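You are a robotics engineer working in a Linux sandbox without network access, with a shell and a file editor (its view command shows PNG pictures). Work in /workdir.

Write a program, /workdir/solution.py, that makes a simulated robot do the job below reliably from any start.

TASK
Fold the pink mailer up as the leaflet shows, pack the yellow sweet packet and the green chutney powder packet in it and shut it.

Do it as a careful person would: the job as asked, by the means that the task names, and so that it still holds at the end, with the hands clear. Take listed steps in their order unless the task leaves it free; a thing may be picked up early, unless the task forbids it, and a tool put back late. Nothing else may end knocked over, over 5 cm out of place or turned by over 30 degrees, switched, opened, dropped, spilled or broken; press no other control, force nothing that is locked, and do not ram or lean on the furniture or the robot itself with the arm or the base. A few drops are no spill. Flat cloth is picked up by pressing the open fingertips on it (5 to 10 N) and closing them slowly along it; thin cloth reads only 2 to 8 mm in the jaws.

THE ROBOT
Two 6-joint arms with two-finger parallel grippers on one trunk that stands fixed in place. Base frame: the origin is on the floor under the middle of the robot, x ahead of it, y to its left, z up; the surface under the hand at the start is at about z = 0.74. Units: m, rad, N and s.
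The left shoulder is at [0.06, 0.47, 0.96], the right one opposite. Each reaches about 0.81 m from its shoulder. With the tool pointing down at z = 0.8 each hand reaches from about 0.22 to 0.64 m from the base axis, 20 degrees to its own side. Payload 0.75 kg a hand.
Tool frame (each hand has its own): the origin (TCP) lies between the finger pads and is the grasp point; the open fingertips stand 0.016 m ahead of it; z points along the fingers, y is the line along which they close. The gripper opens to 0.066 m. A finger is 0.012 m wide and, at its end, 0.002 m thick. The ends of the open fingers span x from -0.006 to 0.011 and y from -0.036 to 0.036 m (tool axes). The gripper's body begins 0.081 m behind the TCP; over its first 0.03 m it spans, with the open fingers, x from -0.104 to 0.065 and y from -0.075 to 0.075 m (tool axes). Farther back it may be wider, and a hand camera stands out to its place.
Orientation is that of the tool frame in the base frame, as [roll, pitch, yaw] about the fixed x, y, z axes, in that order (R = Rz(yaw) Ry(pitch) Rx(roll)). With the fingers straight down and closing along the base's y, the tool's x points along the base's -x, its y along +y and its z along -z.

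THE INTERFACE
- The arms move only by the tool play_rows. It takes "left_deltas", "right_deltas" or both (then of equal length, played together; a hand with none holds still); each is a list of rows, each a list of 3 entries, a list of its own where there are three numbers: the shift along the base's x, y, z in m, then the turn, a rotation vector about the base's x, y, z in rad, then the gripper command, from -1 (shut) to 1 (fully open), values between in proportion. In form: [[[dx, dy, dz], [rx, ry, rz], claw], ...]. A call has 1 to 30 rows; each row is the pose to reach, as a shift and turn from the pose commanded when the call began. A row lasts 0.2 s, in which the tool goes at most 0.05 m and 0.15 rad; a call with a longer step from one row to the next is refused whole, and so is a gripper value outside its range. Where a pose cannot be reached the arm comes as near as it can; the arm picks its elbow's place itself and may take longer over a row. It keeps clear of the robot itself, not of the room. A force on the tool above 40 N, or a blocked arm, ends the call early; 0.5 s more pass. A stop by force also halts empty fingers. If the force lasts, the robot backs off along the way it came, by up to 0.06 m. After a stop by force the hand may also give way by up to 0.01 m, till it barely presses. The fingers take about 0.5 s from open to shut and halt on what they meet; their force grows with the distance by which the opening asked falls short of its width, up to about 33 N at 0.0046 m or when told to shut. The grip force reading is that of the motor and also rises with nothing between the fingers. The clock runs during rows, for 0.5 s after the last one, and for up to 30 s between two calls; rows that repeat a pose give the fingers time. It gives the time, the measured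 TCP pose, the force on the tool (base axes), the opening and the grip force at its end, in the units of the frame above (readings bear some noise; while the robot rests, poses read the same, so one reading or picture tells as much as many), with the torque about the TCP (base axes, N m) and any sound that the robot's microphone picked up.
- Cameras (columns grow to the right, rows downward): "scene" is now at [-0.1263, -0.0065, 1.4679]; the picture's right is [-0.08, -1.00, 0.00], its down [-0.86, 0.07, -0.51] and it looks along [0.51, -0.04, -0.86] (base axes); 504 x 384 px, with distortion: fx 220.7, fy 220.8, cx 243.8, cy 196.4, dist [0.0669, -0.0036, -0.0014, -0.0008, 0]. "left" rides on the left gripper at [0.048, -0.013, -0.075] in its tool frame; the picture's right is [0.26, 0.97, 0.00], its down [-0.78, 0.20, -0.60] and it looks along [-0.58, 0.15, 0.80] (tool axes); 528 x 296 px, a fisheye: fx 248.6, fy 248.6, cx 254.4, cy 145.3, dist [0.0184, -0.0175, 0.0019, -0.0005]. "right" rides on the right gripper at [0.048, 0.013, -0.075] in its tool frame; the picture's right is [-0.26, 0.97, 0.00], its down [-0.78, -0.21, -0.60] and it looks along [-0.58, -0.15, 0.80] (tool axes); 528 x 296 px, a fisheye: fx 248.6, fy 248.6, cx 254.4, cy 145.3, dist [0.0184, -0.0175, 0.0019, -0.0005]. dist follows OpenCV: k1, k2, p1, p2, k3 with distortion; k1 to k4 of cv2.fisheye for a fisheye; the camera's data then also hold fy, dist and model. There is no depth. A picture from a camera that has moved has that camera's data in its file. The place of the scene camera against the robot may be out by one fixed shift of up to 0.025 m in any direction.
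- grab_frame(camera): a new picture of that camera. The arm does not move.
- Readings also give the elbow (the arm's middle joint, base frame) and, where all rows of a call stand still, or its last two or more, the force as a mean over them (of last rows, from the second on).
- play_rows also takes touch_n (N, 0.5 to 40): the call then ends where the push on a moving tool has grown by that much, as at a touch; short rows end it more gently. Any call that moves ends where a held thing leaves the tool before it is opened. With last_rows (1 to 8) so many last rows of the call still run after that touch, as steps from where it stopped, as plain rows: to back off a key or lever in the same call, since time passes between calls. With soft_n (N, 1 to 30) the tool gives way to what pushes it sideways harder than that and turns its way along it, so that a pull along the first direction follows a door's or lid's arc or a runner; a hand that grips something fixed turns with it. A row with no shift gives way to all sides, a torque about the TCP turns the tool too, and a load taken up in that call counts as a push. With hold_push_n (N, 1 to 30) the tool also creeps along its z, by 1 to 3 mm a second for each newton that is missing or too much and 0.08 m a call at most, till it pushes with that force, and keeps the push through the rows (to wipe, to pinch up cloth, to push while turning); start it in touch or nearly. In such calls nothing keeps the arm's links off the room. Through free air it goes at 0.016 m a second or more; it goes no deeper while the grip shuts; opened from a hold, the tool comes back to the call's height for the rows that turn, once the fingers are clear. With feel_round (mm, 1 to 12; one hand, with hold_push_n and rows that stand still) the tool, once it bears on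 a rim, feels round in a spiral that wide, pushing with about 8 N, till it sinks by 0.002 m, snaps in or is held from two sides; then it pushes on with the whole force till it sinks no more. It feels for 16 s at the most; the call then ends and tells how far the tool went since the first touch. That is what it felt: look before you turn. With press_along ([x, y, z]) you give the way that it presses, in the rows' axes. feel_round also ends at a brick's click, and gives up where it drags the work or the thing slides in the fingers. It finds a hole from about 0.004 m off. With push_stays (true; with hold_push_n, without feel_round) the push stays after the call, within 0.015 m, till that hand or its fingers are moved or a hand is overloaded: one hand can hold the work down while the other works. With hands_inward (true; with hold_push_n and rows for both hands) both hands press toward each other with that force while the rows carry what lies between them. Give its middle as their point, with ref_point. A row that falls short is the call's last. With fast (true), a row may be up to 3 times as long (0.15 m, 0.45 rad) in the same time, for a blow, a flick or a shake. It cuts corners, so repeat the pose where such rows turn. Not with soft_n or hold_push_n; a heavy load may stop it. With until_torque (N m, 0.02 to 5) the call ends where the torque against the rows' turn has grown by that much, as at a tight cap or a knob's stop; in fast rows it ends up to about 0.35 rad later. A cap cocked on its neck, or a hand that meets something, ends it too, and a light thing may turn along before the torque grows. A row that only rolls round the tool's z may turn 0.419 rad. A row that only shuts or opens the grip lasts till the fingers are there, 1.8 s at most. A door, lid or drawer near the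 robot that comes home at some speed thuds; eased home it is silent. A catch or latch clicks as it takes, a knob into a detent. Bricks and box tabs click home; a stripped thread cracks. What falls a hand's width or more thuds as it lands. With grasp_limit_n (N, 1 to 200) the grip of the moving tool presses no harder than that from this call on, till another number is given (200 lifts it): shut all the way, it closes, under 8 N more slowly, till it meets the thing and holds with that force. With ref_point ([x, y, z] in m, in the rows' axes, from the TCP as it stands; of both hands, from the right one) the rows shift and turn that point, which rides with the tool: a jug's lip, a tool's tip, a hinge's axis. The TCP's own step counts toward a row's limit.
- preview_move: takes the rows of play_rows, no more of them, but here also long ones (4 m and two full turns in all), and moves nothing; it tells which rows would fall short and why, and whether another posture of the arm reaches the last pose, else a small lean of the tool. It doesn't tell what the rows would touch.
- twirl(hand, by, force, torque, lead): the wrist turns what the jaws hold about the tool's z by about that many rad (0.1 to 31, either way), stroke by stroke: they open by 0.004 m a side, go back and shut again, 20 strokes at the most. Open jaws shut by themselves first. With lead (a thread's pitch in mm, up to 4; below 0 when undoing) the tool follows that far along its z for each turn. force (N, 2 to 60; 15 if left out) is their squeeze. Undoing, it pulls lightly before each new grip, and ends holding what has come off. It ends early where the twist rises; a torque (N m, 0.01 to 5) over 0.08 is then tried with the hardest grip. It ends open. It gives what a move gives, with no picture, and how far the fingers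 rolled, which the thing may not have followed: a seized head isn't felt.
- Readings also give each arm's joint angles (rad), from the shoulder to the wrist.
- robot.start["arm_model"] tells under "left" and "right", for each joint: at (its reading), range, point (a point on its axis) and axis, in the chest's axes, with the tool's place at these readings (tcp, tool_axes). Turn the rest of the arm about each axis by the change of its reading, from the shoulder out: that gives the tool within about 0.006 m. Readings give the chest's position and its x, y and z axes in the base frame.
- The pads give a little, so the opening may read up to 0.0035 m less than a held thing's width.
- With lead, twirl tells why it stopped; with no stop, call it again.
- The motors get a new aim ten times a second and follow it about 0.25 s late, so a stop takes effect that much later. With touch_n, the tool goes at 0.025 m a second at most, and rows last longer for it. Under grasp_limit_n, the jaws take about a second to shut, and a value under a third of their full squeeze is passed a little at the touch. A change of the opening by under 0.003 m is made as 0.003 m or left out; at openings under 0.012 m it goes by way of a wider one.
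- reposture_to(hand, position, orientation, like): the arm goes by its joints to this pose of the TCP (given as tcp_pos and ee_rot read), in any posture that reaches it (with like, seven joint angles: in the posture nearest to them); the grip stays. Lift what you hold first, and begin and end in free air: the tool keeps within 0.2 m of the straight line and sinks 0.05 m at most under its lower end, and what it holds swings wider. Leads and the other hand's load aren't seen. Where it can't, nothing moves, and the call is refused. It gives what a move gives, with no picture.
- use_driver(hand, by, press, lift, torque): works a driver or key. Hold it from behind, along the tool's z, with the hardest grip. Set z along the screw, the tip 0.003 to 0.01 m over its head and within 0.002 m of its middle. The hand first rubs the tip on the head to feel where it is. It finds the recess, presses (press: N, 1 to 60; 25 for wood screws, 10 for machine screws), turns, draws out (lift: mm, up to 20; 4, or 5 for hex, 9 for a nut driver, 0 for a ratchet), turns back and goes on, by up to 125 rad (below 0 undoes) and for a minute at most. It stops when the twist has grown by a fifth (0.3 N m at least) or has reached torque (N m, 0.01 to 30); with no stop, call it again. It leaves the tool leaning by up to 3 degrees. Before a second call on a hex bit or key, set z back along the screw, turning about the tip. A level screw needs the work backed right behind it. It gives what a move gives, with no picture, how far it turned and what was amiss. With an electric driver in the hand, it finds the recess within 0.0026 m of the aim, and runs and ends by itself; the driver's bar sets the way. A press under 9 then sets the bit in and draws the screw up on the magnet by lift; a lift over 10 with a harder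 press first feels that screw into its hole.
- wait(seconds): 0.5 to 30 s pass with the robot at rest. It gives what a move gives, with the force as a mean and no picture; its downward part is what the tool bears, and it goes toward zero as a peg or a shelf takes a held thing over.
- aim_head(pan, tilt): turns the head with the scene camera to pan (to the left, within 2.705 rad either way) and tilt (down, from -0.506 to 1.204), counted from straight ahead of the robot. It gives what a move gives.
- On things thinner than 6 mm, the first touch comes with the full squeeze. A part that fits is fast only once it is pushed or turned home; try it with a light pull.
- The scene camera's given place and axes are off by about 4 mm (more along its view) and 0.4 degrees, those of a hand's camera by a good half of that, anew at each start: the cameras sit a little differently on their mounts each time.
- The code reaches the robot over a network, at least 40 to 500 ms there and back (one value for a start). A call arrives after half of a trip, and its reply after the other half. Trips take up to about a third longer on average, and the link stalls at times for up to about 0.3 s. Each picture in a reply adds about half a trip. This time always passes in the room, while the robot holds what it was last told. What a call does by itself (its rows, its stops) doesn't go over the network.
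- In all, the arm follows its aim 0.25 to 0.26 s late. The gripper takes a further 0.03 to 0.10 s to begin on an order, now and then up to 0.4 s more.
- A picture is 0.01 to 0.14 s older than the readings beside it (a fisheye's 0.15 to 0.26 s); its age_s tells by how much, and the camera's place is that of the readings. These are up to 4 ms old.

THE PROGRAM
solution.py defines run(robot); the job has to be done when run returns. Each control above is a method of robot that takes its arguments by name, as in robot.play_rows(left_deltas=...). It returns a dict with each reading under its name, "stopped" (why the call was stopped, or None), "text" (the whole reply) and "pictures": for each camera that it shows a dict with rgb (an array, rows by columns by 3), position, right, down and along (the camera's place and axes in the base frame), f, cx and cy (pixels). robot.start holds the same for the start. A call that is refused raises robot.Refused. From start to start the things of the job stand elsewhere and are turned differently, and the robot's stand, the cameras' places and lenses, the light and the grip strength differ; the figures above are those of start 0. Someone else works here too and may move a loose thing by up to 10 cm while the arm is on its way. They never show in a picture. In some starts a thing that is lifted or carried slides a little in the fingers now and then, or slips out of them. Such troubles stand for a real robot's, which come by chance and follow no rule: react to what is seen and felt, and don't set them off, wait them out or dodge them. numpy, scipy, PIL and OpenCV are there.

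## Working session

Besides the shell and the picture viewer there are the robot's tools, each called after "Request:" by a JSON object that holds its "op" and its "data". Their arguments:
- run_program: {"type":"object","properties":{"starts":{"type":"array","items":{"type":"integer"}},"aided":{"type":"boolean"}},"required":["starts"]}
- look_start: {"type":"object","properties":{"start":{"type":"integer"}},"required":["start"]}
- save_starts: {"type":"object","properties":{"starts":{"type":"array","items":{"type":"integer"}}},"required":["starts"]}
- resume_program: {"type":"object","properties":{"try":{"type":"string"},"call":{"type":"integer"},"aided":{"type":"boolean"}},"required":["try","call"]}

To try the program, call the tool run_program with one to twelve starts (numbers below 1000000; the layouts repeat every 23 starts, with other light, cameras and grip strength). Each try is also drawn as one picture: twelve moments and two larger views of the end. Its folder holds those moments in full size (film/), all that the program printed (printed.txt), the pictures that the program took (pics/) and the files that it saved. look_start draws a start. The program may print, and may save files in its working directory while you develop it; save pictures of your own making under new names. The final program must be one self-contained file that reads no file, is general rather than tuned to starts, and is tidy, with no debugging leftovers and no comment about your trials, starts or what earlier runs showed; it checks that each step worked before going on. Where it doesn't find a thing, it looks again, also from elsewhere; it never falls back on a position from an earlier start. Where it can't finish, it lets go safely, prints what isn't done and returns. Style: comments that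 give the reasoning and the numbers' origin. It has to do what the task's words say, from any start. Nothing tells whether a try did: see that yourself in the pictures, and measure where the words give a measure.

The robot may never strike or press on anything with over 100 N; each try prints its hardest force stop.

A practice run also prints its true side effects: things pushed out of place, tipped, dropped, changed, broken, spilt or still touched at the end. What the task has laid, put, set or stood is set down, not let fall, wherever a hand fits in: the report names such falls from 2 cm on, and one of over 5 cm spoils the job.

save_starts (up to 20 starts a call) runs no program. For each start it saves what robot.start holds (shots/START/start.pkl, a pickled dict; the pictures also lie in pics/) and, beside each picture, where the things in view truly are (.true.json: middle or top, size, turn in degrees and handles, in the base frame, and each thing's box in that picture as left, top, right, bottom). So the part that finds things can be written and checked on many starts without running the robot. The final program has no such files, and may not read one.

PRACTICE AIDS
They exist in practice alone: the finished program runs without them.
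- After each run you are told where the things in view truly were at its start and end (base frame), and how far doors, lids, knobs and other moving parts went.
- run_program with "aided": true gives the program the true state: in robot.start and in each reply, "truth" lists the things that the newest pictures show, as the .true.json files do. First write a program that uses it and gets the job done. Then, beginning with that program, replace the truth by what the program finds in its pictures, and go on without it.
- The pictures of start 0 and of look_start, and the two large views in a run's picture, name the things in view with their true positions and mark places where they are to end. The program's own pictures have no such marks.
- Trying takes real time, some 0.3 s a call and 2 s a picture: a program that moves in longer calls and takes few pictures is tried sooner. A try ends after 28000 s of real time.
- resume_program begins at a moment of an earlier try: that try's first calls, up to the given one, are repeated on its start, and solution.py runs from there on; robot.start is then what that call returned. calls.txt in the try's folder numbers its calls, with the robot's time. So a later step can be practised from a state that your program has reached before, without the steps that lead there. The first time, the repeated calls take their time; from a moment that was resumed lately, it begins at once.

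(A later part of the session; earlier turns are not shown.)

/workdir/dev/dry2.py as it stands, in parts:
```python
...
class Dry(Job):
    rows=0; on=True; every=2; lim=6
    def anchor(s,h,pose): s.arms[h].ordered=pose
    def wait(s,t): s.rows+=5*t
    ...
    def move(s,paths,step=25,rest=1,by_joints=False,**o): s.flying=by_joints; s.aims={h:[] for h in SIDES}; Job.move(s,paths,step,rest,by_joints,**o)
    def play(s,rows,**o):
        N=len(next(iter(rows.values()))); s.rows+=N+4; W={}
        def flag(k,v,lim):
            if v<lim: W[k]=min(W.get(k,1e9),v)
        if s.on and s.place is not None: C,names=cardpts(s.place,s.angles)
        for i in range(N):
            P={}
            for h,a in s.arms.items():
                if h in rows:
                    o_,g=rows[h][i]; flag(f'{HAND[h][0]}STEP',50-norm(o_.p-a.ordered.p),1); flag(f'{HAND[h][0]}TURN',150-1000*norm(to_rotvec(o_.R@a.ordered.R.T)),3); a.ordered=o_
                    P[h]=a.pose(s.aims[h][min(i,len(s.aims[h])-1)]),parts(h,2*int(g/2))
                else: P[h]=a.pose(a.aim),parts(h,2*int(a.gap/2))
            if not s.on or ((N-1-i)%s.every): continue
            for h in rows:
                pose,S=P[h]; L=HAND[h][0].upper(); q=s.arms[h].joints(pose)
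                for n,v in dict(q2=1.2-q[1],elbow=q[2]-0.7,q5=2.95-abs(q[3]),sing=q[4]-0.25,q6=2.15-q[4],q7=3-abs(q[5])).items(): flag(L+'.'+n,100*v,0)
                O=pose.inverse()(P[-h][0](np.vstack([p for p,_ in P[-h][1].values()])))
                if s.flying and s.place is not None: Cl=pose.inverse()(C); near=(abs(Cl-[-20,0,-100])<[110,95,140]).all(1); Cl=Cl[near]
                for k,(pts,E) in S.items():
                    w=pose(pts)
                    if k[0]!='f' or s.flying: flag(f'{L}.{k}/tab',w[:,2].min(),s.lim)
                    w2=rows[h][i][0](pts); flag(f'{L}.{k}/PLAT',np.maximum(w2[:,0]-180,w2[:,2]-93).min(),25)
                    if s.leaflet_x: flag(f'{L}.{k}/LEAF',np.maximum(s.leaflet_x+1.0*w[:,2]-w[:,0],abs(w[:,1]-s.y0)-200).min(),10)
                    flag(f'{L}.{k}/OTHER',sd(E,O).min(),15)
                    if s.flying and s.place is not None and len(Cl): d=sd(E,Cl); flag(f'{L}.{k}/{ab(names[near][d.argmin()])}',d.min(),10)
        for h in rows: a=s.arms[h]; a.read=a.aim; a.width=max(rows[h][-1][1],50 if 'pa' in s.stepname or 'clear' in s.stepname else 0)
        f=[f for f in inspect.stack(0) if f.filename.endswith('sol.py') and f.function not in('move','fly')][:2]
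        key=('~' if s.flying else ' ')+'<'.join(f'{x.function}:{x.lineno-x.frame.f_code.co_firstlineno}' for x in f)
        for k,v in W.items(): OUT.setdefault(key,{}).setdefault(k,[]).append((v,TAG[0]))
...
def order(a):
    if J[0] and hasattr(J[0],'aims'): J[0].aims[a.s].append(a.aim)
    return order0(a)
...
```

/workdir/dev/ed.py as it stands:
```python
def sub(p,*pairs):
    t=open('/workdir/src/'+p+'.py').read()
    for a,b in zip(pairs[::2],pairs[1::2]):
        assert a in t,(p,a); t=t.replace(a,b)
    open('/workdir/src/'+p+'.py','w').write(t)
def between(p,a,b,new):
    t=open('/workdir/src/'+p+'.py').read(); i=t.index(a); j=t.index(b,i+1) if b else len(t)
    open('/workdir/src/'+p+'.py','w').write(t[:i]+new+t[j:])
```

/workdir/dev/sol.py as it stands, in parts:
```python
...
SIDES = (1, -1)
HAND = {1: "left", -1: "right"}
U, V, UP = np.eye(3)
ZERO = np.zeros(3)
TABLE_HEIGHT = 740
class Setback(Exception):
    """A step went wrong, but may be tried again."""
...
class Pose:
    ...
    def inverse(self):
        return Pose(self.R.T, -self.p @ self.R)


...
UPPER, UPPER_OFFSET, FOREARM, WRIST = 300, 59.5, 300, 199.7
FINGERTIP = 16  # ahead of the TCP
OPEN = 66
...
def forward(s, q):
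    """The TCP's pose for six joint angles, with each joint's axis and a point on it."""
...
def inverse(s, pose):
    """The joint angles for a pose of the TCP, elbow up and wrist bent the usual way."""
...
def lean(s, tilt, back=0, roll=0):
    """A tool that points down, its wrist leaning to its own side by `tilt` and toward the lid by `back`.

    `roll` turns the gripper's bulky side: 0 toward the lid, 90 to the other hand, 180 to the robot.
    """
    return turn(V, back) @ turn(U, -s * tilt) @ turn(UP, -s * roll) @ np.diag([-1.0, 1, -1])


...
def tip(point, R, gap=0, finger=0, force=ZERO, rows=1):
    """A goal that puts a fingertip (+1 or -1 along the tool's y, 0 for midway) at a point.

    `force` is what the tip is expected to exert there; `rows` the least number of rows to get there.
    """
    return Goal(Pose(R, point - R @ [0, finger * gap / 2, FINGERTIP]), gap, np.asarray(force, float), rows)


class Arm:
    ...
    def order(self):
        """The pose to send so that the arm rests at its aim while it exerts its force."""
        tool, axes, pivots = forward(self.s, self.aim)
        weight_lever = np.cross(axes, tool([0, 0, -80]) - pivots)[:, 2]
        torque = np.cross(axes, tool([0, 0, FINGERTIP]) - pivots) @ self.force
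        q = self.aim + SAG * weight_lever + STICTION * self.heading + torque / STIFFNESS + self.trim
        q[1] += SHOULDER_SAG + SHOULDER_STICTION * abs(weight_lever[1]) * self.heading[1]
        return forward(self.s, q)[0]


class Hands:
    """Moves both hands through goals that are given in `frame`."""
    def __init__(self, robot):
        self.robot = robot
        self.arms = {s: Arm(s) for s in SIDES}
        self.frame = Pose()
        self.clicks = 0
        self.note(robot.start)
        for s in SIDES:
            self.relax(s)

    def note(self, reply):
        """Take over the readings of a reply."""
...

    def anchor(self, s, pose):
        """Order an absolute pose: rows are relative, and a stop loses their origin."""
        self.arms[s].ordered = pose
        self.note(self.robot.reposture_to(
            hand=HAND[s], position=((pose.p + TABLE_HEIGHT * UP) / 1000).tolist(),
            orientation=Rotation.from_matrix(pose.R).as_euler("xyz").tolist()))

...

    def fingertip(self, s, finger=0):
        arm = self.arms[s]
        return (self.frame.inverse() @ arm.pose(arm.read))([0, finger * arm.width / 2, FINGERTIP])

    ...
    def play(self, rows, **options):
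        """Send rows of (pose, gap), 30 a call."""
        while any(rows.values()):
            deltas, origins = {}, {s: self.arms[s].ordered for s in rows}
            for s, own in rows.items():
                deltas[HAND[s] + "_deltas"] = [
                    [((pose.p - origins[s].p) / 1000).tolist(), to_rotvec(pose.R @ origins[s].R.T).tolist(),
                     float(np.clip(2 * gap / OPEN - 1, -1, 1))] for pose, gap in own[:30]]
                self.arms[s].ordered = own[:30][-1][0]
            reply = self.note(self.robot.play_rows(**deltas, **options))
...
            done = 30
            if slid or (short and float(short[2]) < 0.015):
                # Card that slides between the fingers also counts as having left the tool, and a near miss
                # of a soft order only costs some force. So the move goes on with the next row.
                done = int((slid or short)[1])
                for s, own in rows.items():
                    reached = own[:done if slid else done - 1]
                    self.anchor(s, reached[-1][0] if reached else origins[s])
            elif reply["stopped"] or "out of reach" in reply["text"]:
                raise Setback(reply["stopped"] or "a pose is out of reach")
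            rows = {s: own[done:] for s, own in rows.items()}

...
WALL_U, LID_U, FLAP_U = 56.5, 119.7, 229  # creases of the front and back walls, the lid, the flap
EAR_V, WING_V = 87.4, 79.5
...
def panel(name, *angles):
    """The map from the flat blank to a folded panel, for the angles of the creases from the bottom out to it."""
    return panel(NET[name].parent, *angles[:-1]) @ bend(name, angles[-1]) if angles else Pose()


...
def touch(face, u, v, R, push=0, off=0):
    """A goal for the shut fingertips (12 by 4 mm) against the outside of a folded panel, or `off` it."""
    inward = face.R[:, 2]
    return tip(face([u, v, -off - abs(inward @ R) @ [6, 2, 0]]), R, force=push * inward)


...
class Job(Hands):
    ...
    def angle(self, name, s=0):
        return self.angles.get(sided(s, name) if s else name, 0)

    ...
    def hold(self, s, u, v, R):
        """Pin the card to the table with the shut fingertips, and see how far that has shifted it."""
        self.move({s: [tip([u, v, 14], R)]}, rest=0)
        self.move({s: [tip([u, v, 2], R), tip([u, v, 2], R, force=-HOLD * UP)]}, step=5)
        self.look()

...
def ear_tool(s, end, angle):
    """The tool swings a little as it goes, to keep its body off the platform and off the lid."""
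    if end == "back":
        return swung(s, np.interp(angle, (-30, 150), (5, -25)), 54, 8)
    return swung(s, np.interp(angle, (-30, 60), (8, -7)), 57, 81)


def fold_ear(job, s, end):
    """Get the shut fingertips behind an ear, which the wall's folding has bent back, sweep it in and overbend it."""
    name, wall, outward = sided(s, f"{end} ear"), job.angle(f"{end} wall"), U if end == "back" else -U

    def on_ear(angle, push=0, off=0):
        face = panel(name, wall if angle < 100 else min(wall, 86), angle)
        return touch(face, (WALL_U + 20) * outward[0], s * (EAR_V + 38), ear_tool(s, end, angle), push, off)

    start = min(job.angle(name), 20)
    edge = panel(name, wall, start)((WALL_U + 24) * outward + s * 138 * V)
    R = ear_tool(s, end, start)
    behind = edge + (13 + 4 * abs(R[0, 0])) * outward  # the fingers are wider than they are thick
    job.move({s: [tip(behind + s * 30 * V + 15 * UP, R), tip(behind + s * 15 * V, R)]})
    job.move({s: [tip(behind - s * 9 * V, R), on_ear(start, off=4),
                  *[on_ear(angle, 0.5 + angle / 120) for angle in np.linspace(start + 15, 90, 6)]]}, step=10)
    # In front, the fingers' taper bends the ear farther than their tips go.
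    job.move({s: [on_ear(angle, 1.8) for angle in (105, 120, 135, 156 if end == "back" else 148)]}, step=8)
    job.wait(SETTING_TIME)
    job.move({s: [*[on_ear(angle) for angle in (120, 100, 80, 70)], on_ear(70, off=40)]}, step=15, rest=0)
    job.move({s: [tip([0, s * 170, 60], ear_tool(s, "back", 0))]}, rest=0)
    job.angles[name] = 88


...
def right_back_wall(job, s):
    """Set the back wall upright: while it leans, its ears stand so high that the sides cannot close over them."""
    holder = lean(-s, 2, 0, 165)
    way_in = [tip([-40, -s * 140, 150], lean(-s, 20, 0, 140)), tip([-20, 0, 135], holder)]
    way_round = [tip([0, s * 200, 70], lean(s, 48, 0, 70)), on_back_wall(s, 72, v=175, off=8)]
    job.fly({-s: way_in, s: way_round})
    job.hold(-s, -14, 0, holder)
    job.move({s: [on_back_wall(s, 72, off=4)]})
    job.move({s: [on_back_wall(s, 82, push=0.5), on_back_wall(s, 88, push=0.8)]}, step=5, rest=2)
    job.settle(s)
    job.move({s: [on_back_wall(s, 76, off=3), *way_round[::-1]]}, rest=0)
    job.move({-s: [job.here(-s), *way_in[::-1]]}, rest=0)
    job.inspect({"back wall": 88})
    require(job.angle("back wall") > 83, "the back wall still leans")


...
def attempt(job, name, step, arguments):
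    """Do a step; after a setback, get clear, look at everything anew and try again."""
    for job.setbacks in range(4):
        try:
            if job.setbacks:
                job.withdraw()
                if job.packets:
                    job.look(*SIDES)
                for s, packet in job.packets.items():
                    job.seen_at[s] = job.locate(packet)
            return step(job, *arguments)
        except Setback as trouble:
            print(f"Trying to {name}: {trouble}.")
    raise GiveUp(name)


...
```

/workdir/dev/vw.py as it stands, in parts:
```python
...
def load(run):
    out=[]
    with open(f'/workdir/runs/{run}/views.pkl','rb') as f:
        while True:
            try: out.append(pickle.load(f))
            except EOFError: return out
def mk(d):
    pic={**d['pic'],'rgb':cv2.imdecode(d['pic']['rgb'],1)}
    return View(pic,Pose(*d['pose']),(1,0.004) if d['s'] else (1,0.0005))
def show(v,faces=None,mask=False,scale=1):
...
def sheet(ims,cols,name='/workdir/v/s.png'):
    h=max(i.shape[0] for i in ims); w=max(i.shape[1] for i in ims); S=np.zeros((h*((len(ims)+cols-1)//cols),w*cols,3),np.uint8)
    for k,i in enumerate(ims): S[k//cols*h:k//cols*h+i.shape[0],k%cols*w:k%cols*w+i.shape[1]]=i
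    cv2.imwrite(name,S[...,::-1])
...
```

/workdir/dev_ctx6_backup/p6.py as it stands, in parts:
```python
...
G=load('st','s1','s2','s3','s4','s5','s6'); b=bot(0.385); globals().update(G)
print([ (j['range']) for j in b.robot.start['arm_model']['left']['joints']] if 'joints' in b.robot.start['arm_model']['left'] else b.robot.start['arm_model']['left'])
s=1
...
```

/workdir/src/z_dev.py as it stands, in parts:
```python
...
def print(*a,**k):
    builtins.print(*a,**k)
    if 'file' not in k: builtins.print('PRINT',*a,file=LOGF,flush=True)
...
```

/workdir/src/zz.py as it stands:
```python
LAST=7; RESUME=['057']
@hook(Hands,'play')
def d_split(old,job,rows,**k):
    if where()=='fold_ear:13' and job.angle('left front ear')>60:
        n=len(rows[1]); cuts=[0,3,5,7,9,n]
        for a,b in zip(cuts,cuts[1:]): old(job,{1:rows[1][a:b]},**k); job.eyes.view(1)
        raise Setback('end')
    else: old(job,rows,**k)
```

Request:
{"op": "resume_program", "data": {"try": "057_start19", "call": 185, "aided": true}}

```text
start 19: the program ran to its end; ended at 389 s after 24 calls; force stops 0; side effects: sweet box is still touched; sweet box left back ear is still touched; picture: runs/058_start19/film.png
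truly, at the start (base frame, m): pink mailer middle [0.31, -0.066, 0.741], turned -71.0 degrees; yellow sweet packet middle [0.584, 0.202, 0.751], turned 71.0 degrees; pink mailer inside top [0.314, -0.065, 0.743], turned -71.0 degrees; green chutney powder packet middle [0.597, -0.267, 0.749], turned -38.0 degrees; pink mailer right inner wall middle [0.372, -0.248, 0.741], turned to 0.0 degrees (shut 90.0, open 0.0); pink mailer right wall top middle [0.361, -0.215, 0.741], turned to 0.0 degrees (shut 90.0, open 0.0); pink mailer right outer wall middle [0.35, -0.182, 0.741], turned to -0.0 degrees (shut 90.0, open 0.0); pink mailer left back ear middle [0.356, 0.068, 0.741], turned to 0.0 degrees (shut 90.0, open 0.0); pink mailer right back ear middle [0.429, -0.145, 0.741], turned to 0.0 degrees (shut 90.0, open 0.0); pink mailer left wall top middle [0.259, 0.082, 0.741], turned to 0.0 degrees (shut 90.0, open 0.0); pink mailer left inner wall middle [0.248, 0.115, 0.741], turned to 0.0 degrees (shut 90.0, open 0.0); pink mailer right front ear middle [0.265, -0.201, 0.741], turned to -0.0 degrees (shut 90.0, open 0.0); pink mailer left outer wall middle [0.271, 0.049, 0.741], turned to -0.0 degrees (shut 90.0, open 0.0); pink mailer left lid wing middle [0.442, 0.087, 0.741], turned to 0.0 degrees (shut 90.0, open 0.0); pink mailer back wall middle [0.394, -0.038, 0.741], turned to -0.0 degrees (shut 90.0, open 0.0); pink mailer right lid wing middle [0.509, -0.107, 0.741], turned to 0.0 degrees (shut 90.0, open 0.0)
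truly, at the end (base frame, m): pink mailer middle [0.387, 0.003, 0.741], turned -90.0 degrees; yellow sweet packet middle [0.589, 0.261, 0.751], turned 0.0 degrees; pink mailer inside top [0.391, 0.003, 0.743], turned -90.0 degrees; green chutney powder packet middle [0.597, -0.267, 0.749], turned -38.0 degrees; pink mailer left back ear middle [0.423, 0.09, 0.775], turned to 90.7 degrees (shut 90.0, open 0.0); pink mailer left outer wall middle [0.386, 0.126, 0.742], turned to 0.0 degrees (shut 90.0, open 0.0); pink mailer left front ear middle [0.348, 0.09, 0.776], turned to 90.5 degrees (shut 90.0, open 0.0); pink mailer front wall middle [0.324, 0.003, 0.772], turned to 78.5 degrees (shut 90.0, open 0.0); pink mailer left wall top middle [0.386, 0.16, 0.742], turned to 0.4 degrees (shut 90.0, open 0.0); pink mailer back wall middle [0.448, 0.003, 0.773], turned to 81.6 degrees (shut 90.0, open 0.0); pink mailer left inner wall middle [0.386, 0.195, 0.742], turned to -0.0 degrees (shut 90.0, open 0.0); pink mailer left lid wing middle [0.456, 0.106, 0.859], turned to 10.1 degrees (shut 90.0, open 0.0); pink mailer right outer wall middle [0.388, -0.12, 0.742], turned to 0.1 degrees (shut 90.0, open 0.0); pink mailer right front ear middle [0.313, -0.107, 0.769], turned to -29.2 degrees (shut 90.0, open 0.0); pink mailer right back ear middle [0.46, -0.106, 0.77], turned to -28.7 degrees (shut 90.0, open 0.0); pink mailer right wall top middle [0.388, -0.154, 0.742], turned to 1.1 degrees (shut 90.0, open 0.0)
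truly, parts that move: pink mailer right inner wall turns from 90 (shut) to 0 (open) degrees: 0 at the start, 0 to 0 on the way, -0 at the end; pink mailer right wall top turns from 90 (shut) to 0 (open) degrees: 0 at the start, 0 to 1.2 on the way, 1.1 at the end; pink mailer right outer wall turns from 90 (shut) to 0 (open) degrees: -0 at the start, -0.1 to 0.1 on the way, 0.1 at the end; pink mailer left back ear turns from 90 (shut) to 0 (open) degrees: 0 at the start, -51.7 to 90.7 on the way, 90.7 at the end; pink mailer right back ear turns from 90 (shut) to 0 (open) degrees: 0 at the start, -53.8 to 0 on the way, -28.7 at the end; pink mailer left wall top turns from 90 (shut) to 0 (open) degrees: 0 at the start, 0 to 0.5 on the way, 0.4 at the end; pink mailer left inner wall turns from 90 (shut) to 0 (open) degrees: 0 at the start, 0 to 0 on the way, -0 at the end; pink mailer right front ear turns from 90 (shut) to 0 (open) degrees: -0 at the start, -60.7 to 22.7 on the way, -29.2 at the end
FAILED 7 fold the left ears end
```

```bash
cd /workdir && tail -n 11 runs/058_start19/log.txt | cut -c1-150; cat > dev/t1.py <<'E'
from vw import *
D=load('058_start19')[-5:-1]
sheet([show(mk(d)) for d in D],2)
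E
cd dev; python3 t1.py
```

```text
196 fold_ears:12 L(37,77,41) e(-1,1,1) F4 g0 bw=90
197 fold_ears:13 L(64,81,40) e(5,5,-0) F5 g0 lw=8 bw=78
198 fold_ears:14 L(0,170,60) e(0,0,-0) F2 g0 lw=10
199 fold_ear:12 L(98,150,21) e(-1,2,0) F4 g0 
200 fold_ear:13 L(99,128,21) e(76,37,-7) F5 g0 lbe=-27
202 fold_ear:13 L(98,129,19) e(75,38,-9) F6 g0 lbe=-25
204 fold_ear:13 L(83,134,21) e(60,43,-7) F5 g0 lbe=-8
206 fold_ear:13 L(59,127,21) e(36,36,-8) F4 g0 lbe=22 bw=80
208 fold_ear:13 L(20,88,29) e(-3,-3,1) F4 g0 lbe=91 bw=82
FAILED end
PRINT FAILED 7 fold the left ears end
```

View /workdir/v/s.png

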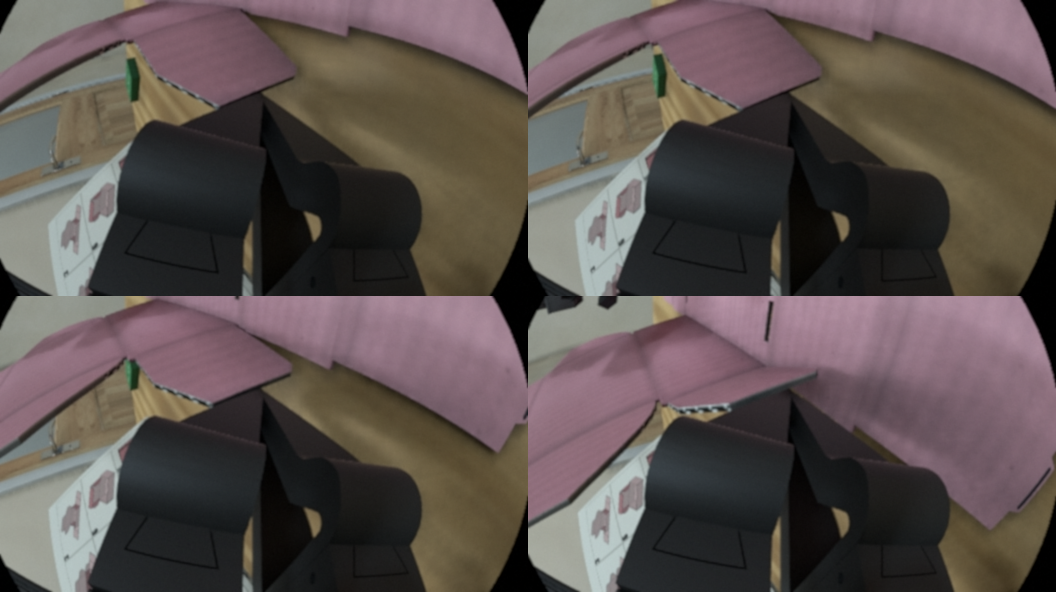

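```bash
cd /workdir && python3 - <<'E'
import pickle
s=pickle.load(open('/workdir/shots/0/start.pkl','rb'))
m=s['arm_model']['left']; print(list(m)); print(m['range'] if 'range' in m else m)
import sys; sys.path.insert(0,'dev')
from ed import *
between('i_body','    def on_ear(angle, push','    # In front, the fingers','''    def on_ear(angle, push=0, off=0):
        face = panel(name, wall if angle < 100 else min(wall, 86), angle)
        radius = np.interp(angle, (0, 60), (33, 38))
        return touch(face, (WALL_U + 22) * outward[0], s * (EAR_V + radius), ear_tool(s, end, angle), push, off)

    start = min(job.angle(name), 20)
    edge = panel(name, wall, start)((WALL_U + 25) * outward + s * 138 * V)
    R = ear_tool(s, end, start)
    behind = edge + (14 + 7 * abs(R[0, 0])) * outward  # the fingers are wider than they are thick
    job.move({s: [tip(behind + s * 30 * V + 15 * UP, R), tip(behind + s * 15 * V, R)]}, rest=0)
    job.move({s: [tip(behind - s * 16 * V, R)]}, step=10)
    job.move({s: [on_ear(angle, 1.4) for angle in np.linspace(start, 90, 7)]}, step=7)
''')
between('b_arm','    def anchor(self','    def fingertip','''    def anchor(self):
        """Give both hands their last orders as absolute poses: rows are relative, and a stop loses their origin."""
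        for _ in range(4):
            replies = [self.note(self.robot.reposture_to(
                hand=HAND[s], position=((arm.ordered.p + TABLE_HEIGHT * UP) / 1000).tolist(),
                orientation=Rotation.from_matrix(arm.ordered.R).as_euler("xyz").tolist()))
                for s, arm in self.arms.items()]
            if not any(reply["stopped"] for reply in replies):
                return
        raise Setback("an arm keeps being stopped")

    def relax(self):
        """Let both hands rest where they are."""
        for arm in self.arms.values():
            arm.aim, arm.force, arm.heading, arm.trim = arm.read, ZERO, np.zeros(6), np.zeros(6)
            arm.ordered = arm.order()
        self.anchor()

''')
sub('b_arm','''        for s in SIDES:
            self.relax(s)
''','''        self.relax()
''','''                    self.anchor(s, reached[-1][0] if reached else origins[s])
''','''                    self.arms[s].ordered = reached[-1][0] if reached else origins[s]
                self.anchor()
''','''        return forward(self.s, q)[0]


class Hands''','''        q[1] = min(q[1], SHOULDER_LIMIT)
        return forward(self.s, q)[0]


class Hands''','FINGERTIP = 16','SHOULDER_LIMIT = 1.245  # rad; it, not the length of the arm, limits the reach on the table\nFINGERTIP = 16')
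sub('f_job','''        for s in SIDES:
            self.relax(s)
''','''        self.relax()
''')
sub('i_body','lean(-s, 2, 0, 165)','lean(-s, 5, -10, 165)','job.hold(-s, -14, 0, holder)','job.hold(-s, -3, -s * 8, holder)','tip([-20, 0, 135], holder)','tip([-3, -s * 8, 135], holder)')
sub('k_run','except Setback as trouble','except (Setback, job.robot.Refused) as trouble')
t=open('dev/dry2.py').read()
t=t.replace("def anchor(s,h,pose): s.arms[h].ordered=pose","def anchor(s): pass").replace("q2=1.2-q[1]","q2=1.22-inverse(h,rows[h][i][0])[1]")
open('dev/dry2.py','w').write(t)
E
./mk2; grep -h "hold:3" runs/057*/log.txt | sed 's/.*hold:3 \([LR]\)(\([-0-9]*\),.* F\([0-9]*\) .*/\1\2:\3/' | sort | tr '\n' ' '; python3 dev/dry2.py "[(382,0,0),(398,58,3)]" 5 16; awk '/== 12/,/== 13/' runs/057_start11/log.txt | grep "roll_sides\|latch\|>>" | cut -c5-150
```

```text
['at', 'range', 'point', 'axis', 'slides', 'tcp', 'tool_axes']
[[-3.05433, 3.05433], [-1.81514, 1.22173], [0.0, 0.0], [0.03491, 3.10669], [-3.05433, 3.05433], [-1.8326, 2.19911], [-3.05433, 3.05433]]
L-14:17 L-14:19 L-14:21 L-41:22 L-41:27 L-41:28 L-42:24 L-42:32 L-43:32 L-4:22 L-5:21 L-5:23 L27:22 L27:26 L28:24 L29:21 L32:23 R-12:18 R-12:19 R-13:19 R-13:20 R-13:21 R-14:22 R-15:21 R-15:24 R-15:25 R-16:23 R-17:23 R-17:26 R-18:21 R-19:3 R-4:20 R-4:24 R-5:23 R11:33 R11:35 R12:36 R13:33 R14:32 R169:18 R169:18 R169:20 R170:18 R170:18 R170:19  fold_front_wall:15 R.rail/PLAT:16[a]
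 fold_front_wall:16 R.rail/PLAT:21[a]
 raise_side:15 R.f+/OTHER:14[ab] L.f-/OTHER:14[ab]
 enter_wings:6<shut_lid:1 R.rail/OTHER:5[ab] L.rail/OTHER:4[ab]
 enter_wings:7<shut_lid:1 L.rail/OTHER:4[ba] R.rail/OTHER:5[ba]
 tuck_flap:20<shut_lid:2 R.rail/OTHER:11[ab] L.rail/OTHER:11[ab]
 tuck_flap:22<shut_lid:2 R.rail/OTHER:12[ab]
 tuck_flap:26<shut_lid:2 L.d405/OTHER:-1[ba] L.cam/PLAT:22[ba]
~tuck_flap:27<shut_lid:2 L.f+/lw:4[ab]
~right_back_wall:5<roll_sides:3 R.elbow:-13[b]
 hold:2<right_back_wall:6 R.elbow:-6[b]
 right_back_wall:11<roll_sides:3 R.elbow:-6[b]
 roll:1<roll_sides:13 L.sing:-0[b]
roll_sides:5 L(4,240,104) e(0,-1,-1) F1 g49 R(5,-241,104) e(1,-1,-1) F1 g48 
roll_sides:8 L(4,162,35) e(0,0,-0) F4 g49 R(4,-160,34) e(0,2,-1) F3 g48 
roll_sides:9 L(5,94,51) e(1,2,-1) F5 g50 R(11,-101,50) e(7,-8,-2) F10 g48 low=88 lw=9 lwt=58 liw=38 rwt=68 row=90 rbe=90 M=(397,1,2)
roll_sides:10 L(9,87,47) e(5,4,0) F5 g28 R(13,-89,53) e(9,-7,6) F17 g29 low=86 lwt=78 liw=51 rwt=99 rbe=91 M=(399,6,2)
roll_sides:13 L(8,83,15) e(4,5,1) F3 g32 R(7,-77,18) e(3,0,3) F4 g32 low=89 lwt=98 liw=61 riw=60 rbe=90 rfe=91 M=(403,6,3)
roll_sides:14 L(7,80,15) e(3,0,3) F7 g27 R(6,-75,18) e(2,5,6) F7 g26 liw=64 riw=61 rfe=90 M=(402,5,3)
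roll_sides:15 L(6,88,16) e(2,0,2) F5 g9 R(5,-84,18) e(1,3,4) F5 g9 lbe=90 low=90 lwt=76 liw=105 riw=106 rwt=74 lfe=90 fw=88 M=(401,4,3)
latch:4 L(5,88,16) e(1,1,2) F3 g9 
 heard: click, click
latch:5 L(5,88,6) e(1,0,1) F18 g9 lwt=81 liw=100 M=(400,4,3)
latch:6 L(6,89,8) e(2,2,1) F2 g18 liw=98 riw=105 rwt=76 M=(401,4,3) tilt=1
latch:4 R(5,-85,18) e(1,2,4) F3 g9 riw=104
 heard: click, click
latch:5 R(5,-86,6) e(1,2,1) F16 g9 bw=89 riw=100 rwt=81 fw=89 M=(402,3,2)
latch:6 R(5,-87,7) e(1,0,-0) F4 g18 riw=98
roll_sides:26 L(5,83,74) e(1,-1,3) F1 g0 R(5,-84,73) e(1,0,2) F1 g0 lw=12
roll_sides:29 L(5,85,69) e(1,0,3) F20 g0 lwt=92 liw=89
roll_sides:29 R(4,-84,69) e(0,0,3) F18 g0 riw=92 rwt=89
roll_sides:30 L(-31,129,131) e(-1,-1,1) F4 g0 R(-29,-129,131) e(1,1,1) F3 g0 lwt=91 liw=88 riw=91 M=(402,4,2)
```

```bash
cd /workdir && echo "LAST=99; RESUME=['059']" > src/zz.py && wc -l src/* && cat mk2 && cat src/a_geo.py src/b_arm.py
```

```text
  109 src/a_geo.py
  256 src/b_arm.py
   71 src/c_net.py
  200 src/d_see.py
   76 src/e_eyes.py
  171 src/f_job.py
  105 src/g_setup.py
  119 src/h_packets.py
  321 src/i_body.py
   93 src/j_lid.py
   43 src/k_run.py
  128 src/z_dev.py
    1 src/zz.py
 1693 total
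#!/bin/bash
cd /workdir; f=""; for a in "$@"; do f="$f src/$a.py"; done; cat src/[a-m]_*.py $f > solution.py; python3 -m py_compile solution.py
cat src/[a-m]_*.py > dev/sol.py
"""Fold a flat roll-end mailer with two hands, pack two packets in it and shut it.

Lengths are in mm, forces in N, joint angles in rad and all other angles in degrees.
The world frame is the robot's base frame, raised to the table top. The mailer's frame has its
origin under the middle of the bottom panel: u toward the lid, v to the left, w up.
A side `s` is +1 for left and -1 for right, for the hands and for the card alike.
"""
import re
from collections import namedtuple
from functools import cached_property
from itertools import product

import cv2
import numpy as np
from scipy.ndimage import map_coordinates
from scipy.optimize import least_squares
from scipy.spatial import Delaunay, cKDTree
from scipy.spatial.transform import Rotation

SIDES = (1, -1)
HAND = {1: "left", -1: "right"}
U, V, UP = np.eye(3)
ZERO = np.zeros(3)
TABLE_HEIGHT = 740


class Setback(Exception):
    """A step went wrong, but may be tried again."""


class GiveUp(Exception):
    """The job cannot be finished."""


# ------------------------------------------------------------------------------------ geometry

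class Pose:
    """A rigid transform. Calling it maps points; `@` chains two."""

    def __init__(self, R=np.eye(3), p=ZERO):
        self.R, self.p = R, np.asarray(p, float)

    def __call__(self, points):
        return np.asarray(points, float) @ self.R.T + self.p

    def __matmul__(self, other):
        return Pose(self.R @ other.R, self(other.p))

    def inverse(self):
        return Pose(self.R.T, -self.p @ self.R)


def cos(degrees):
    return np.cos(np.radians(degrees))


def sin(degrees):
    return np.sin(np.radians(degrees))


def angle_of(x, y):
    return np.degrees(np.arctan2(y, x))


def norm(vector):
    return np.linalg.norm(vector, axis=-1)


def from_rotvec(vector):
    return cv2.Rodrigues(np.array(vector, float))[0]


def to_rotvec(R):
    return Rotation.from_matrix(R).as_rotvec()


def turn(axis, degrees):
    return from_rotvec(np.radians(degrees) * axis)


def nudge(six):
    """The pose for three shifts and a rotation vector."""
    return Pose(from_rotvec(six[3:]), six[:3])


def on_table(place):
    """The frame of a thing that lies on the table at (x, y, yaw)."""
    return Pose(turn(UP, place[2]), [place[0], place[1], 0])


def from_base(position):
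    return 1000 * np.array(position) - TABLE_HEIGHT * UP


def grid(xs, ys, z):
    return np.stack(np.meshgrid(xs, ys, float(z), indexing="ij"), axis=-1)[:, :, 0]


def rectangle(u0, u1, v0, v1):
    return [(u0, v0), (u1, v0), (u1, v1), (u0, v1)]


def rim(corners, step):
    """Points at most `step` apart round a polygon, in the plane w = 0."""
    corners = np.column_stack([corners, np.zeros(len(corners))])
    sides = zip(corners, np.roll(corners, -1, axis=0))
    return np.vstack([np.linspace(a, b, int(norm(b - a) / step) + 1, endpoint=False) for a, b in sides])


# ------------------------------------------------------------------------------------ the arms

# Links, from the robot's arm model: upper arm (along, across), forearm, wrist to TCP.
UPPER, UPPER_OFFSET, FOREARM, WRIST = 300, 59.5, 300, 199.7
SHOULDER_LIMIT = 1.245  # rad; it, not the length of the arm, limits the reach on the table
FINGERTIP = 16  # ahead of the TCP
OPEN = 66

# The joints are soft and sticky. These figures were fitted to ordered and read joint angles;
# with them a free hand comes to rest within about 1 mm of its aim.
STIFFNESS = 1000 * np.array([43, 265, 227, 78, 37, 10.4])  # N mm per rad
STICTION = np.array([4.9, 1.9, 6.5, 2, 1.8, 4.1]) / 1e3  # rad that a joint stays behind
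SHOULDER_STICTION = 22.5e-6  # more of it, per mm of lever of the hand's weight
SAG = np.array([0, 53.6, 34, 95, 41, 0]) / 1e6  # rad per mm of lever of the hand's weight
SHOULDER_SAG = 0.0054  # rad, under the arm's own weight

Goal = namedtuple("Goal", "pose gap force rows")


def shoulder(s):
    return from_base([0.06, 0.47 * s, 0.96])


def forward(s, q):
    """The TCP's pose for six joint angles, with each joint's axis and a point on it."""
    waist = from_rotvec(-s * q[0] * UP)
    elbow = shoulder(s) + waist @ from_rotvec(q[1] * V) @ [UPPER_OFFSET, 0, UPPER]
    forearm = waist @ from_rotvec((q[1] + q[2]) * V) @ from_rotvec(-s * q[3] * UP)
    wrist = elbow + FOREARM * forearm[:, 2]
    R = forearm @ from_rotvec(q[4] * V) @ from_rotvec(-s * q[5] * UP)
    axes = [-s * UP, waist[:, 1], waist[:, 1], -s * forearm[:, 2], forearm[:, 1], -s * R[:, 2]]
    pivots = [shoulder(s), shoulder(s), elbow, wrist, wrist, wrist]
    return Pose(R, wrist + WRIST * R[:, 2]), np.array(axes), np.array(pivots)


def inverse(s, pose):
    """The joint angles for a pose of the TCP, elbow up and wrist bent the usual way."""
    wrist = pose([0, 0, -WRIST]) - shoulder(s)
    upper, kink = np.hypot(UPPER, UPPER_OFFSET), np.arctan2(UPPER_OFFSET, UPPER)
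    bend = np.arccos(np.clip((wrist @ wrist - upper**2 - FOREARM**2) / (2 * upper * FOREARM), -1, 1))
    heading = np.arctan2(wrist[1], wrist[0])
    pitch = (np.arctan2(norm(wrist[:2]), wrist[2])
             - np.arctan2(FOREARM * np.sin(bend), upper + FOREARM * np.cos(bend)))
    R = (from_rotvec(heading * UP) @ from_rotvec((pitch + bend) * V)).T @ pose.R
    return np.array([-s * heading, pitch - kink, bend + kink, -s * np.arctan2(R[1, 2], R[0, 2]),
                     np.arccos(np.clip(R[2, 2], -1, 1)), -s * np.arctan2(R[2, 1], -R[2, 0])])


def lean(s, tilt, back=0, roll=0):
    """A tool that points down, its wrist leaning to its own side by `tilt` and toward the lid by `back`.

    `roll` turns the gripper's bulky side: 0 toward the lid, 90 to the other hand, 180 to the robot.
    """
    return turn(V, back) @ turn(U, -s * tilt) @ turn(UP, -s * roll) @ np.diag([-1.0, 1, -1])


def swung(s, swing, tilt, roll):
    """A tool tilted to its own side and then swung round the upright, wrist toward the lid."""
    return turn(UP, -s * swing) @ lean(s, tilt, 0, roll)


def tip(point, R, gap=0, finger=0, force=ZERO, rows=1):
    """A goal that puts a fingertip (+1 or -1 along the tool's y, 0 for midway) at a point.

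    `force` is what the tip is expected to exert there; `rows` the least number of rows to get there.
    """
    return Goal(Pose(R, point - R @ [0, finger * gap / 2, FINGERTIP]), gap, np.asarray(force, float), rows)


class Arm:
    """One arm: its calibration and the state of its soft joints."""

    # Spread of the unknowns: six joint zeros, then shift and turn of the arm's foot and of its camera.
    SPREAD = np.r_[[0.06] * 6, 12, 12, 4, 0.015, 0.015, 1e-4, [2.5] * 3, [0.004] * 3]

    def __init__(self, s):
        self.s = s
        self.errors = np.zeros(len(self.SPREAD))
        self.read = self.aim = self.ordered = None  # joints as read, joints as wanted, last pose sent
        self.gap = self.width = OPEN  # the opening as ordered and as read
        self.force = ZERO
        self.heading = np.zeros(6)  # which way each joint moved last
        self.trim = np.zeros(6)

    def foot(self, errors):
        return Pose(p=shoulder(self.s)) @ nudge(errors[6:12]) @ Pose(p=-shoulder(self.s))

    def pose(self, q, errors=None):
        """Where the TCP truly is when the joints read q."""
        errors = self.errors if errors is None else errors
        return self.foot(errors) @ forward(self.s, q + errors[:6])[0]

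    def camera(self, q, reported, errors):
        """Where the hand's camera truly is when it is reported at a pose."""
        return self.pose(q, errors) @ nudge(errors[12:]) @ forward(self.s, q)[0].inverse() @ reported

    def joints(self, pose):
        return inverse(self.s, self.foot(self.errors).inverse() @ pose) - self.errors[:6]

    def room(self, pose):
        """How far (rad) a pose is from the nearest joint limit, the stretched elbow or the straight wrist."""
        q = self.joints(pose)
        return min(1.2 - q[1], q[2] - 0.6, 2.95 - abs(q[3]), q[4] - 0.25, 2.15 - q[4], 3.0 - abs(q[5]))

    def order(self):
        """The pose to send so that the arm rests at its aim while it exerts its force."""
        tool, axes, pivots = forward(self.s, self.aim)
        weight_lever = np.cross(axes, tool([0, 0, -80]) - pivots)[:, 2]
        torque = np.cross(axes, tool([0, 0, FINGERTIP]) - pivots) @ self.force
        q = self.aim + SAG * weight_lever + STICTION * self.heading + torque / STIFFNESS + self.trim
        q[1] += SHOULDER_SAG + SHOULDER_STICTION * abs(weight_lever[1]) * self.heading[1]
        q[1] = min(q[1], SHOULDER_LIMIT)
        return forward(self.s, q)[0]


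class Hands:
    """Moves both hands through goals that are given in `frame`."""

    def __init__(self, robot):
        self.robot = robot
        self.arms = {s: Arm(s) for s in SIDES}
        self.frame = Pose()
        self.clicks = 0
        self.note(robot.start)
        self.relax()

    def note(self, reply):
        """Take over the readings of a reply."""
        self.clicks += sum(line.count("click") for line in reply["text"].splitlines() if line.startswith("heard"))
        for s, arm in self.arms.items():
            # Joint angles come rounded to 1 mrad, the TCP to 0.1 mm: the latter sharpens the former.
            q = np.delete(reply[HAND[s] + "_joint angles"], 2)
            tool, axes, pivots = forward(s, q)
            system = np.vstack([np.cross(axes, tool.p - pivots).T / 0.1, np.eye(6) / 0.0005])
            miss = np.r_[(from_base(reply[HAND[s] + "_tcp_pos"]) - tool.p) / 0.1, np.zeros(6)]
            arm.read = q + np.linalg.lstsq(system, miss, rcond=None)[0]
            arm.width = 1000 * reply[HAND[s] + "_grip_width"]
        return reply

    def anchor(self):
        """Give both hands their last orders as absolute poses: rows are relative, and a stop loses their origin."""
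        for _ in range(4):
            replies = [self.note(self.robot.reposture_to(
                hand=HAND[s], position=((arm.ordered.p + TABLE_HEIGHT * UP) / 1000).tolist(),
                orientation=Rotation.from_matrix(arm.ordered.R).as_euler("xyz").tolist()))
                for s, arm in self.arms.items()]
            if not any(reply["stopped"] for reply in replies):
                return
        raise Setback("an arm keeps being stopped")

    def relax(self):
        """Let both hands rest where they are."""
        for arm in self.arms.values():
            arm.aim, arm.force, arm.heading, arm.trim = arm.read, ZERO, np.zeros(6), np.zeros(6)
            arm.ordered = arm.order()
        self.anchor()

    def fingertip(self, s, finger=0):
        arm = self.arms[s]
        return (self.frame.inverse() @ arm.pose(arm.read))([0, finger * arm.width / 2, FINGERTIP])

    def here(self, s, shift=ZERO, force=ZERO, gap=None):
        """A goal at, or shifted from, the hand's present aim."""
        arm = self.arms[s]
        pose = Pose(p=shift) @ self.frame.inverse() @ arm.pose(arm.aim)
        return Goal(pose, arm.gap if gap is None else gap, force, 1)

    def move(self, paths, step=25, rest=1, by_joints=False, **options):
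        """Play lists of goals, one list a hand, in step with each other; `step` is the way per row."""
        rows = {s: [] for s in paths}
        for k in range(max(map(len, paths.values()))):
            goals = {s: path[min(k, len(path) - 1)] for s, path in paths.items()}
            ways = {s: self.way(self.arms[s], self.frame @ goal.pose, by_joints) for s, goal in goals.items()}
            count = max(self.rows_needed(self.arms[s], ways[s], goals[s], step) for s in goals)
            for s, goal in goals.items():
                arm = self.arms[s]
                for done in range(count):
                    q, share = ways[s]((done + 1) / count), 1 / (count - done)
                    arm.heading = np.clip(arm.heading + np.clip((q - arm.aim) / 0.001, -1, 1), -1, 1)
                    if arm.force.any() and not goal.force.any():
                        arm.trim = arm.trim * (1 - share)  # a trim found under load ends with the load
                    arm.aim = q
                    arm.force = arm.force + share * (self.frame.R @ goal.force - arm.force)
                    arm.gap += share * (goal.gap - arm.gap)
                    rows[s].append((arm.order(), arm.gap))
        self.play({s: own + own[-1:] * rest for s, own in rows.items()}, **options)

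    def fly(self, paths):
        """Move fast through free air, by joints, so that the wrist never has to flip."""
        self.move(paths, step=40, rest=0, by_joints=True)

    @staticmethod
    def way(arm, end, by_joints):
        """Joint angles as a function of the share of the way that is done."""
        q, start = arm.aim, arm.pose(arm.aim)
        if by_joints:
            return lambda share: q + share * (arm.joints(end) - q)
        swing = to_rotvec(end.R @ start.R.T)
        return lambda share: arm.joints(
            Pose(from_rotvec(share * swing) @ start.R, start.p + share * (end.p - start.p)))

    def rows_needed(self, arm, way, goal, step):
        """Enough rows to keep under the robot's 0.15 rad a row, and to change the force by 4 N at most."""
        joints = [way(share) for share in np.linspace(0, 1, 5)]
        poses = [arm.pose(q) for q in joints]
        needs = [goal.rows, norm(self.frame.R @ goal.force - arm.force) / 4,
                 4 * abs(np.diff(joints, axis=0)).max() / 0.15]
        for a, b in zip(poses, poses[1:]):
            needs += [4 * norm(b.p - a.p) / step, 4 * norm(to_rotvec(b.R @ a.R.T)) / (0.125 if step > 25 else 0.1)]
        return int(np.ceil(max(needs) - 1e-3))

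    def play(self, rows, **options):
        """Send rows of (pose, gap), 30 a call."""
        while any(rows.values()):
            deltas, origins = {}, {s: self.arms[s].ordered for s in rows}
            for s, own in rows.items():
                deltas[HAND[s] + "_deltas"] = [
                    [((pose.p - origins[s].p) / 1000).tolist(), to_rotvec(pose.R @ origins[s].R.T).tolist(),
                     float(np.clip(2 * gap / OPEN - 1, -1, 1))] for pose, gap in own[:30]]
                self.arms[s].ordered = own[:30][-1][0]
            reply = self.note(self.robot.play_rows(**deltas, **options))
            slid = re.search(r"stopped in row (\d+).*left the tool", reply["text"])
            short = re.search(r"out of reach.*?row (\d+).*?short by ([\d.]+) m", reply["text"])
            done = 30
            if slid or (short and float(short[2]) < 0.015):
                # Card that slides between the fingers also counts as having left the tool, and a near miss
                # of a soft order only costs some force. So the move goes on with the next row.
                done = int((slid or short)[1])
                for s, own in rows.items():
                    reached = own[:done if slid else done - 1]
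                    self.arms[s].ordered = reached[-1][0] if reached else origins[s]
                self.anchor()
            elif reply["stopped"] or "out of reach" in reply["text"]:
                raise Setback(reply["stopped"] or "a pose is out of reach")
            rows = {s: own[done:] for s, own in rows.items()}

    def settle(self, *sides):
        """Trim the orders till the hands are within 1 mm of their aims."""
        for _ in range(4):
            rows = {}
            for s in sides:
                arm = self.arms[s]
                if norm(arm.pose(arm.read).p - arm.pose(arm.aim).p) > 1:
                    miss = np.where(abs(arm.aim - arm.read) > 0.001, arm.aim - arm.read, 0)
                    # A joint that has to turn back is also helped by the change of its heading.
                    arm.trim = np.clip(arm.trim + np.where(miss * arm.heading > 0, miss, miss / 2), -0.02, 0.02)
                    arm.heading = np.where(miss != 0, np.sign(miss), arm.heading / 2)
                    rows[s] = [(arm.order(), arm.gap)] * 2
            if not rows:
                return
            self.play(rows)

    def wait(self, seconds):
        self.note(self.robot.wait(seconds=seconds))
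```

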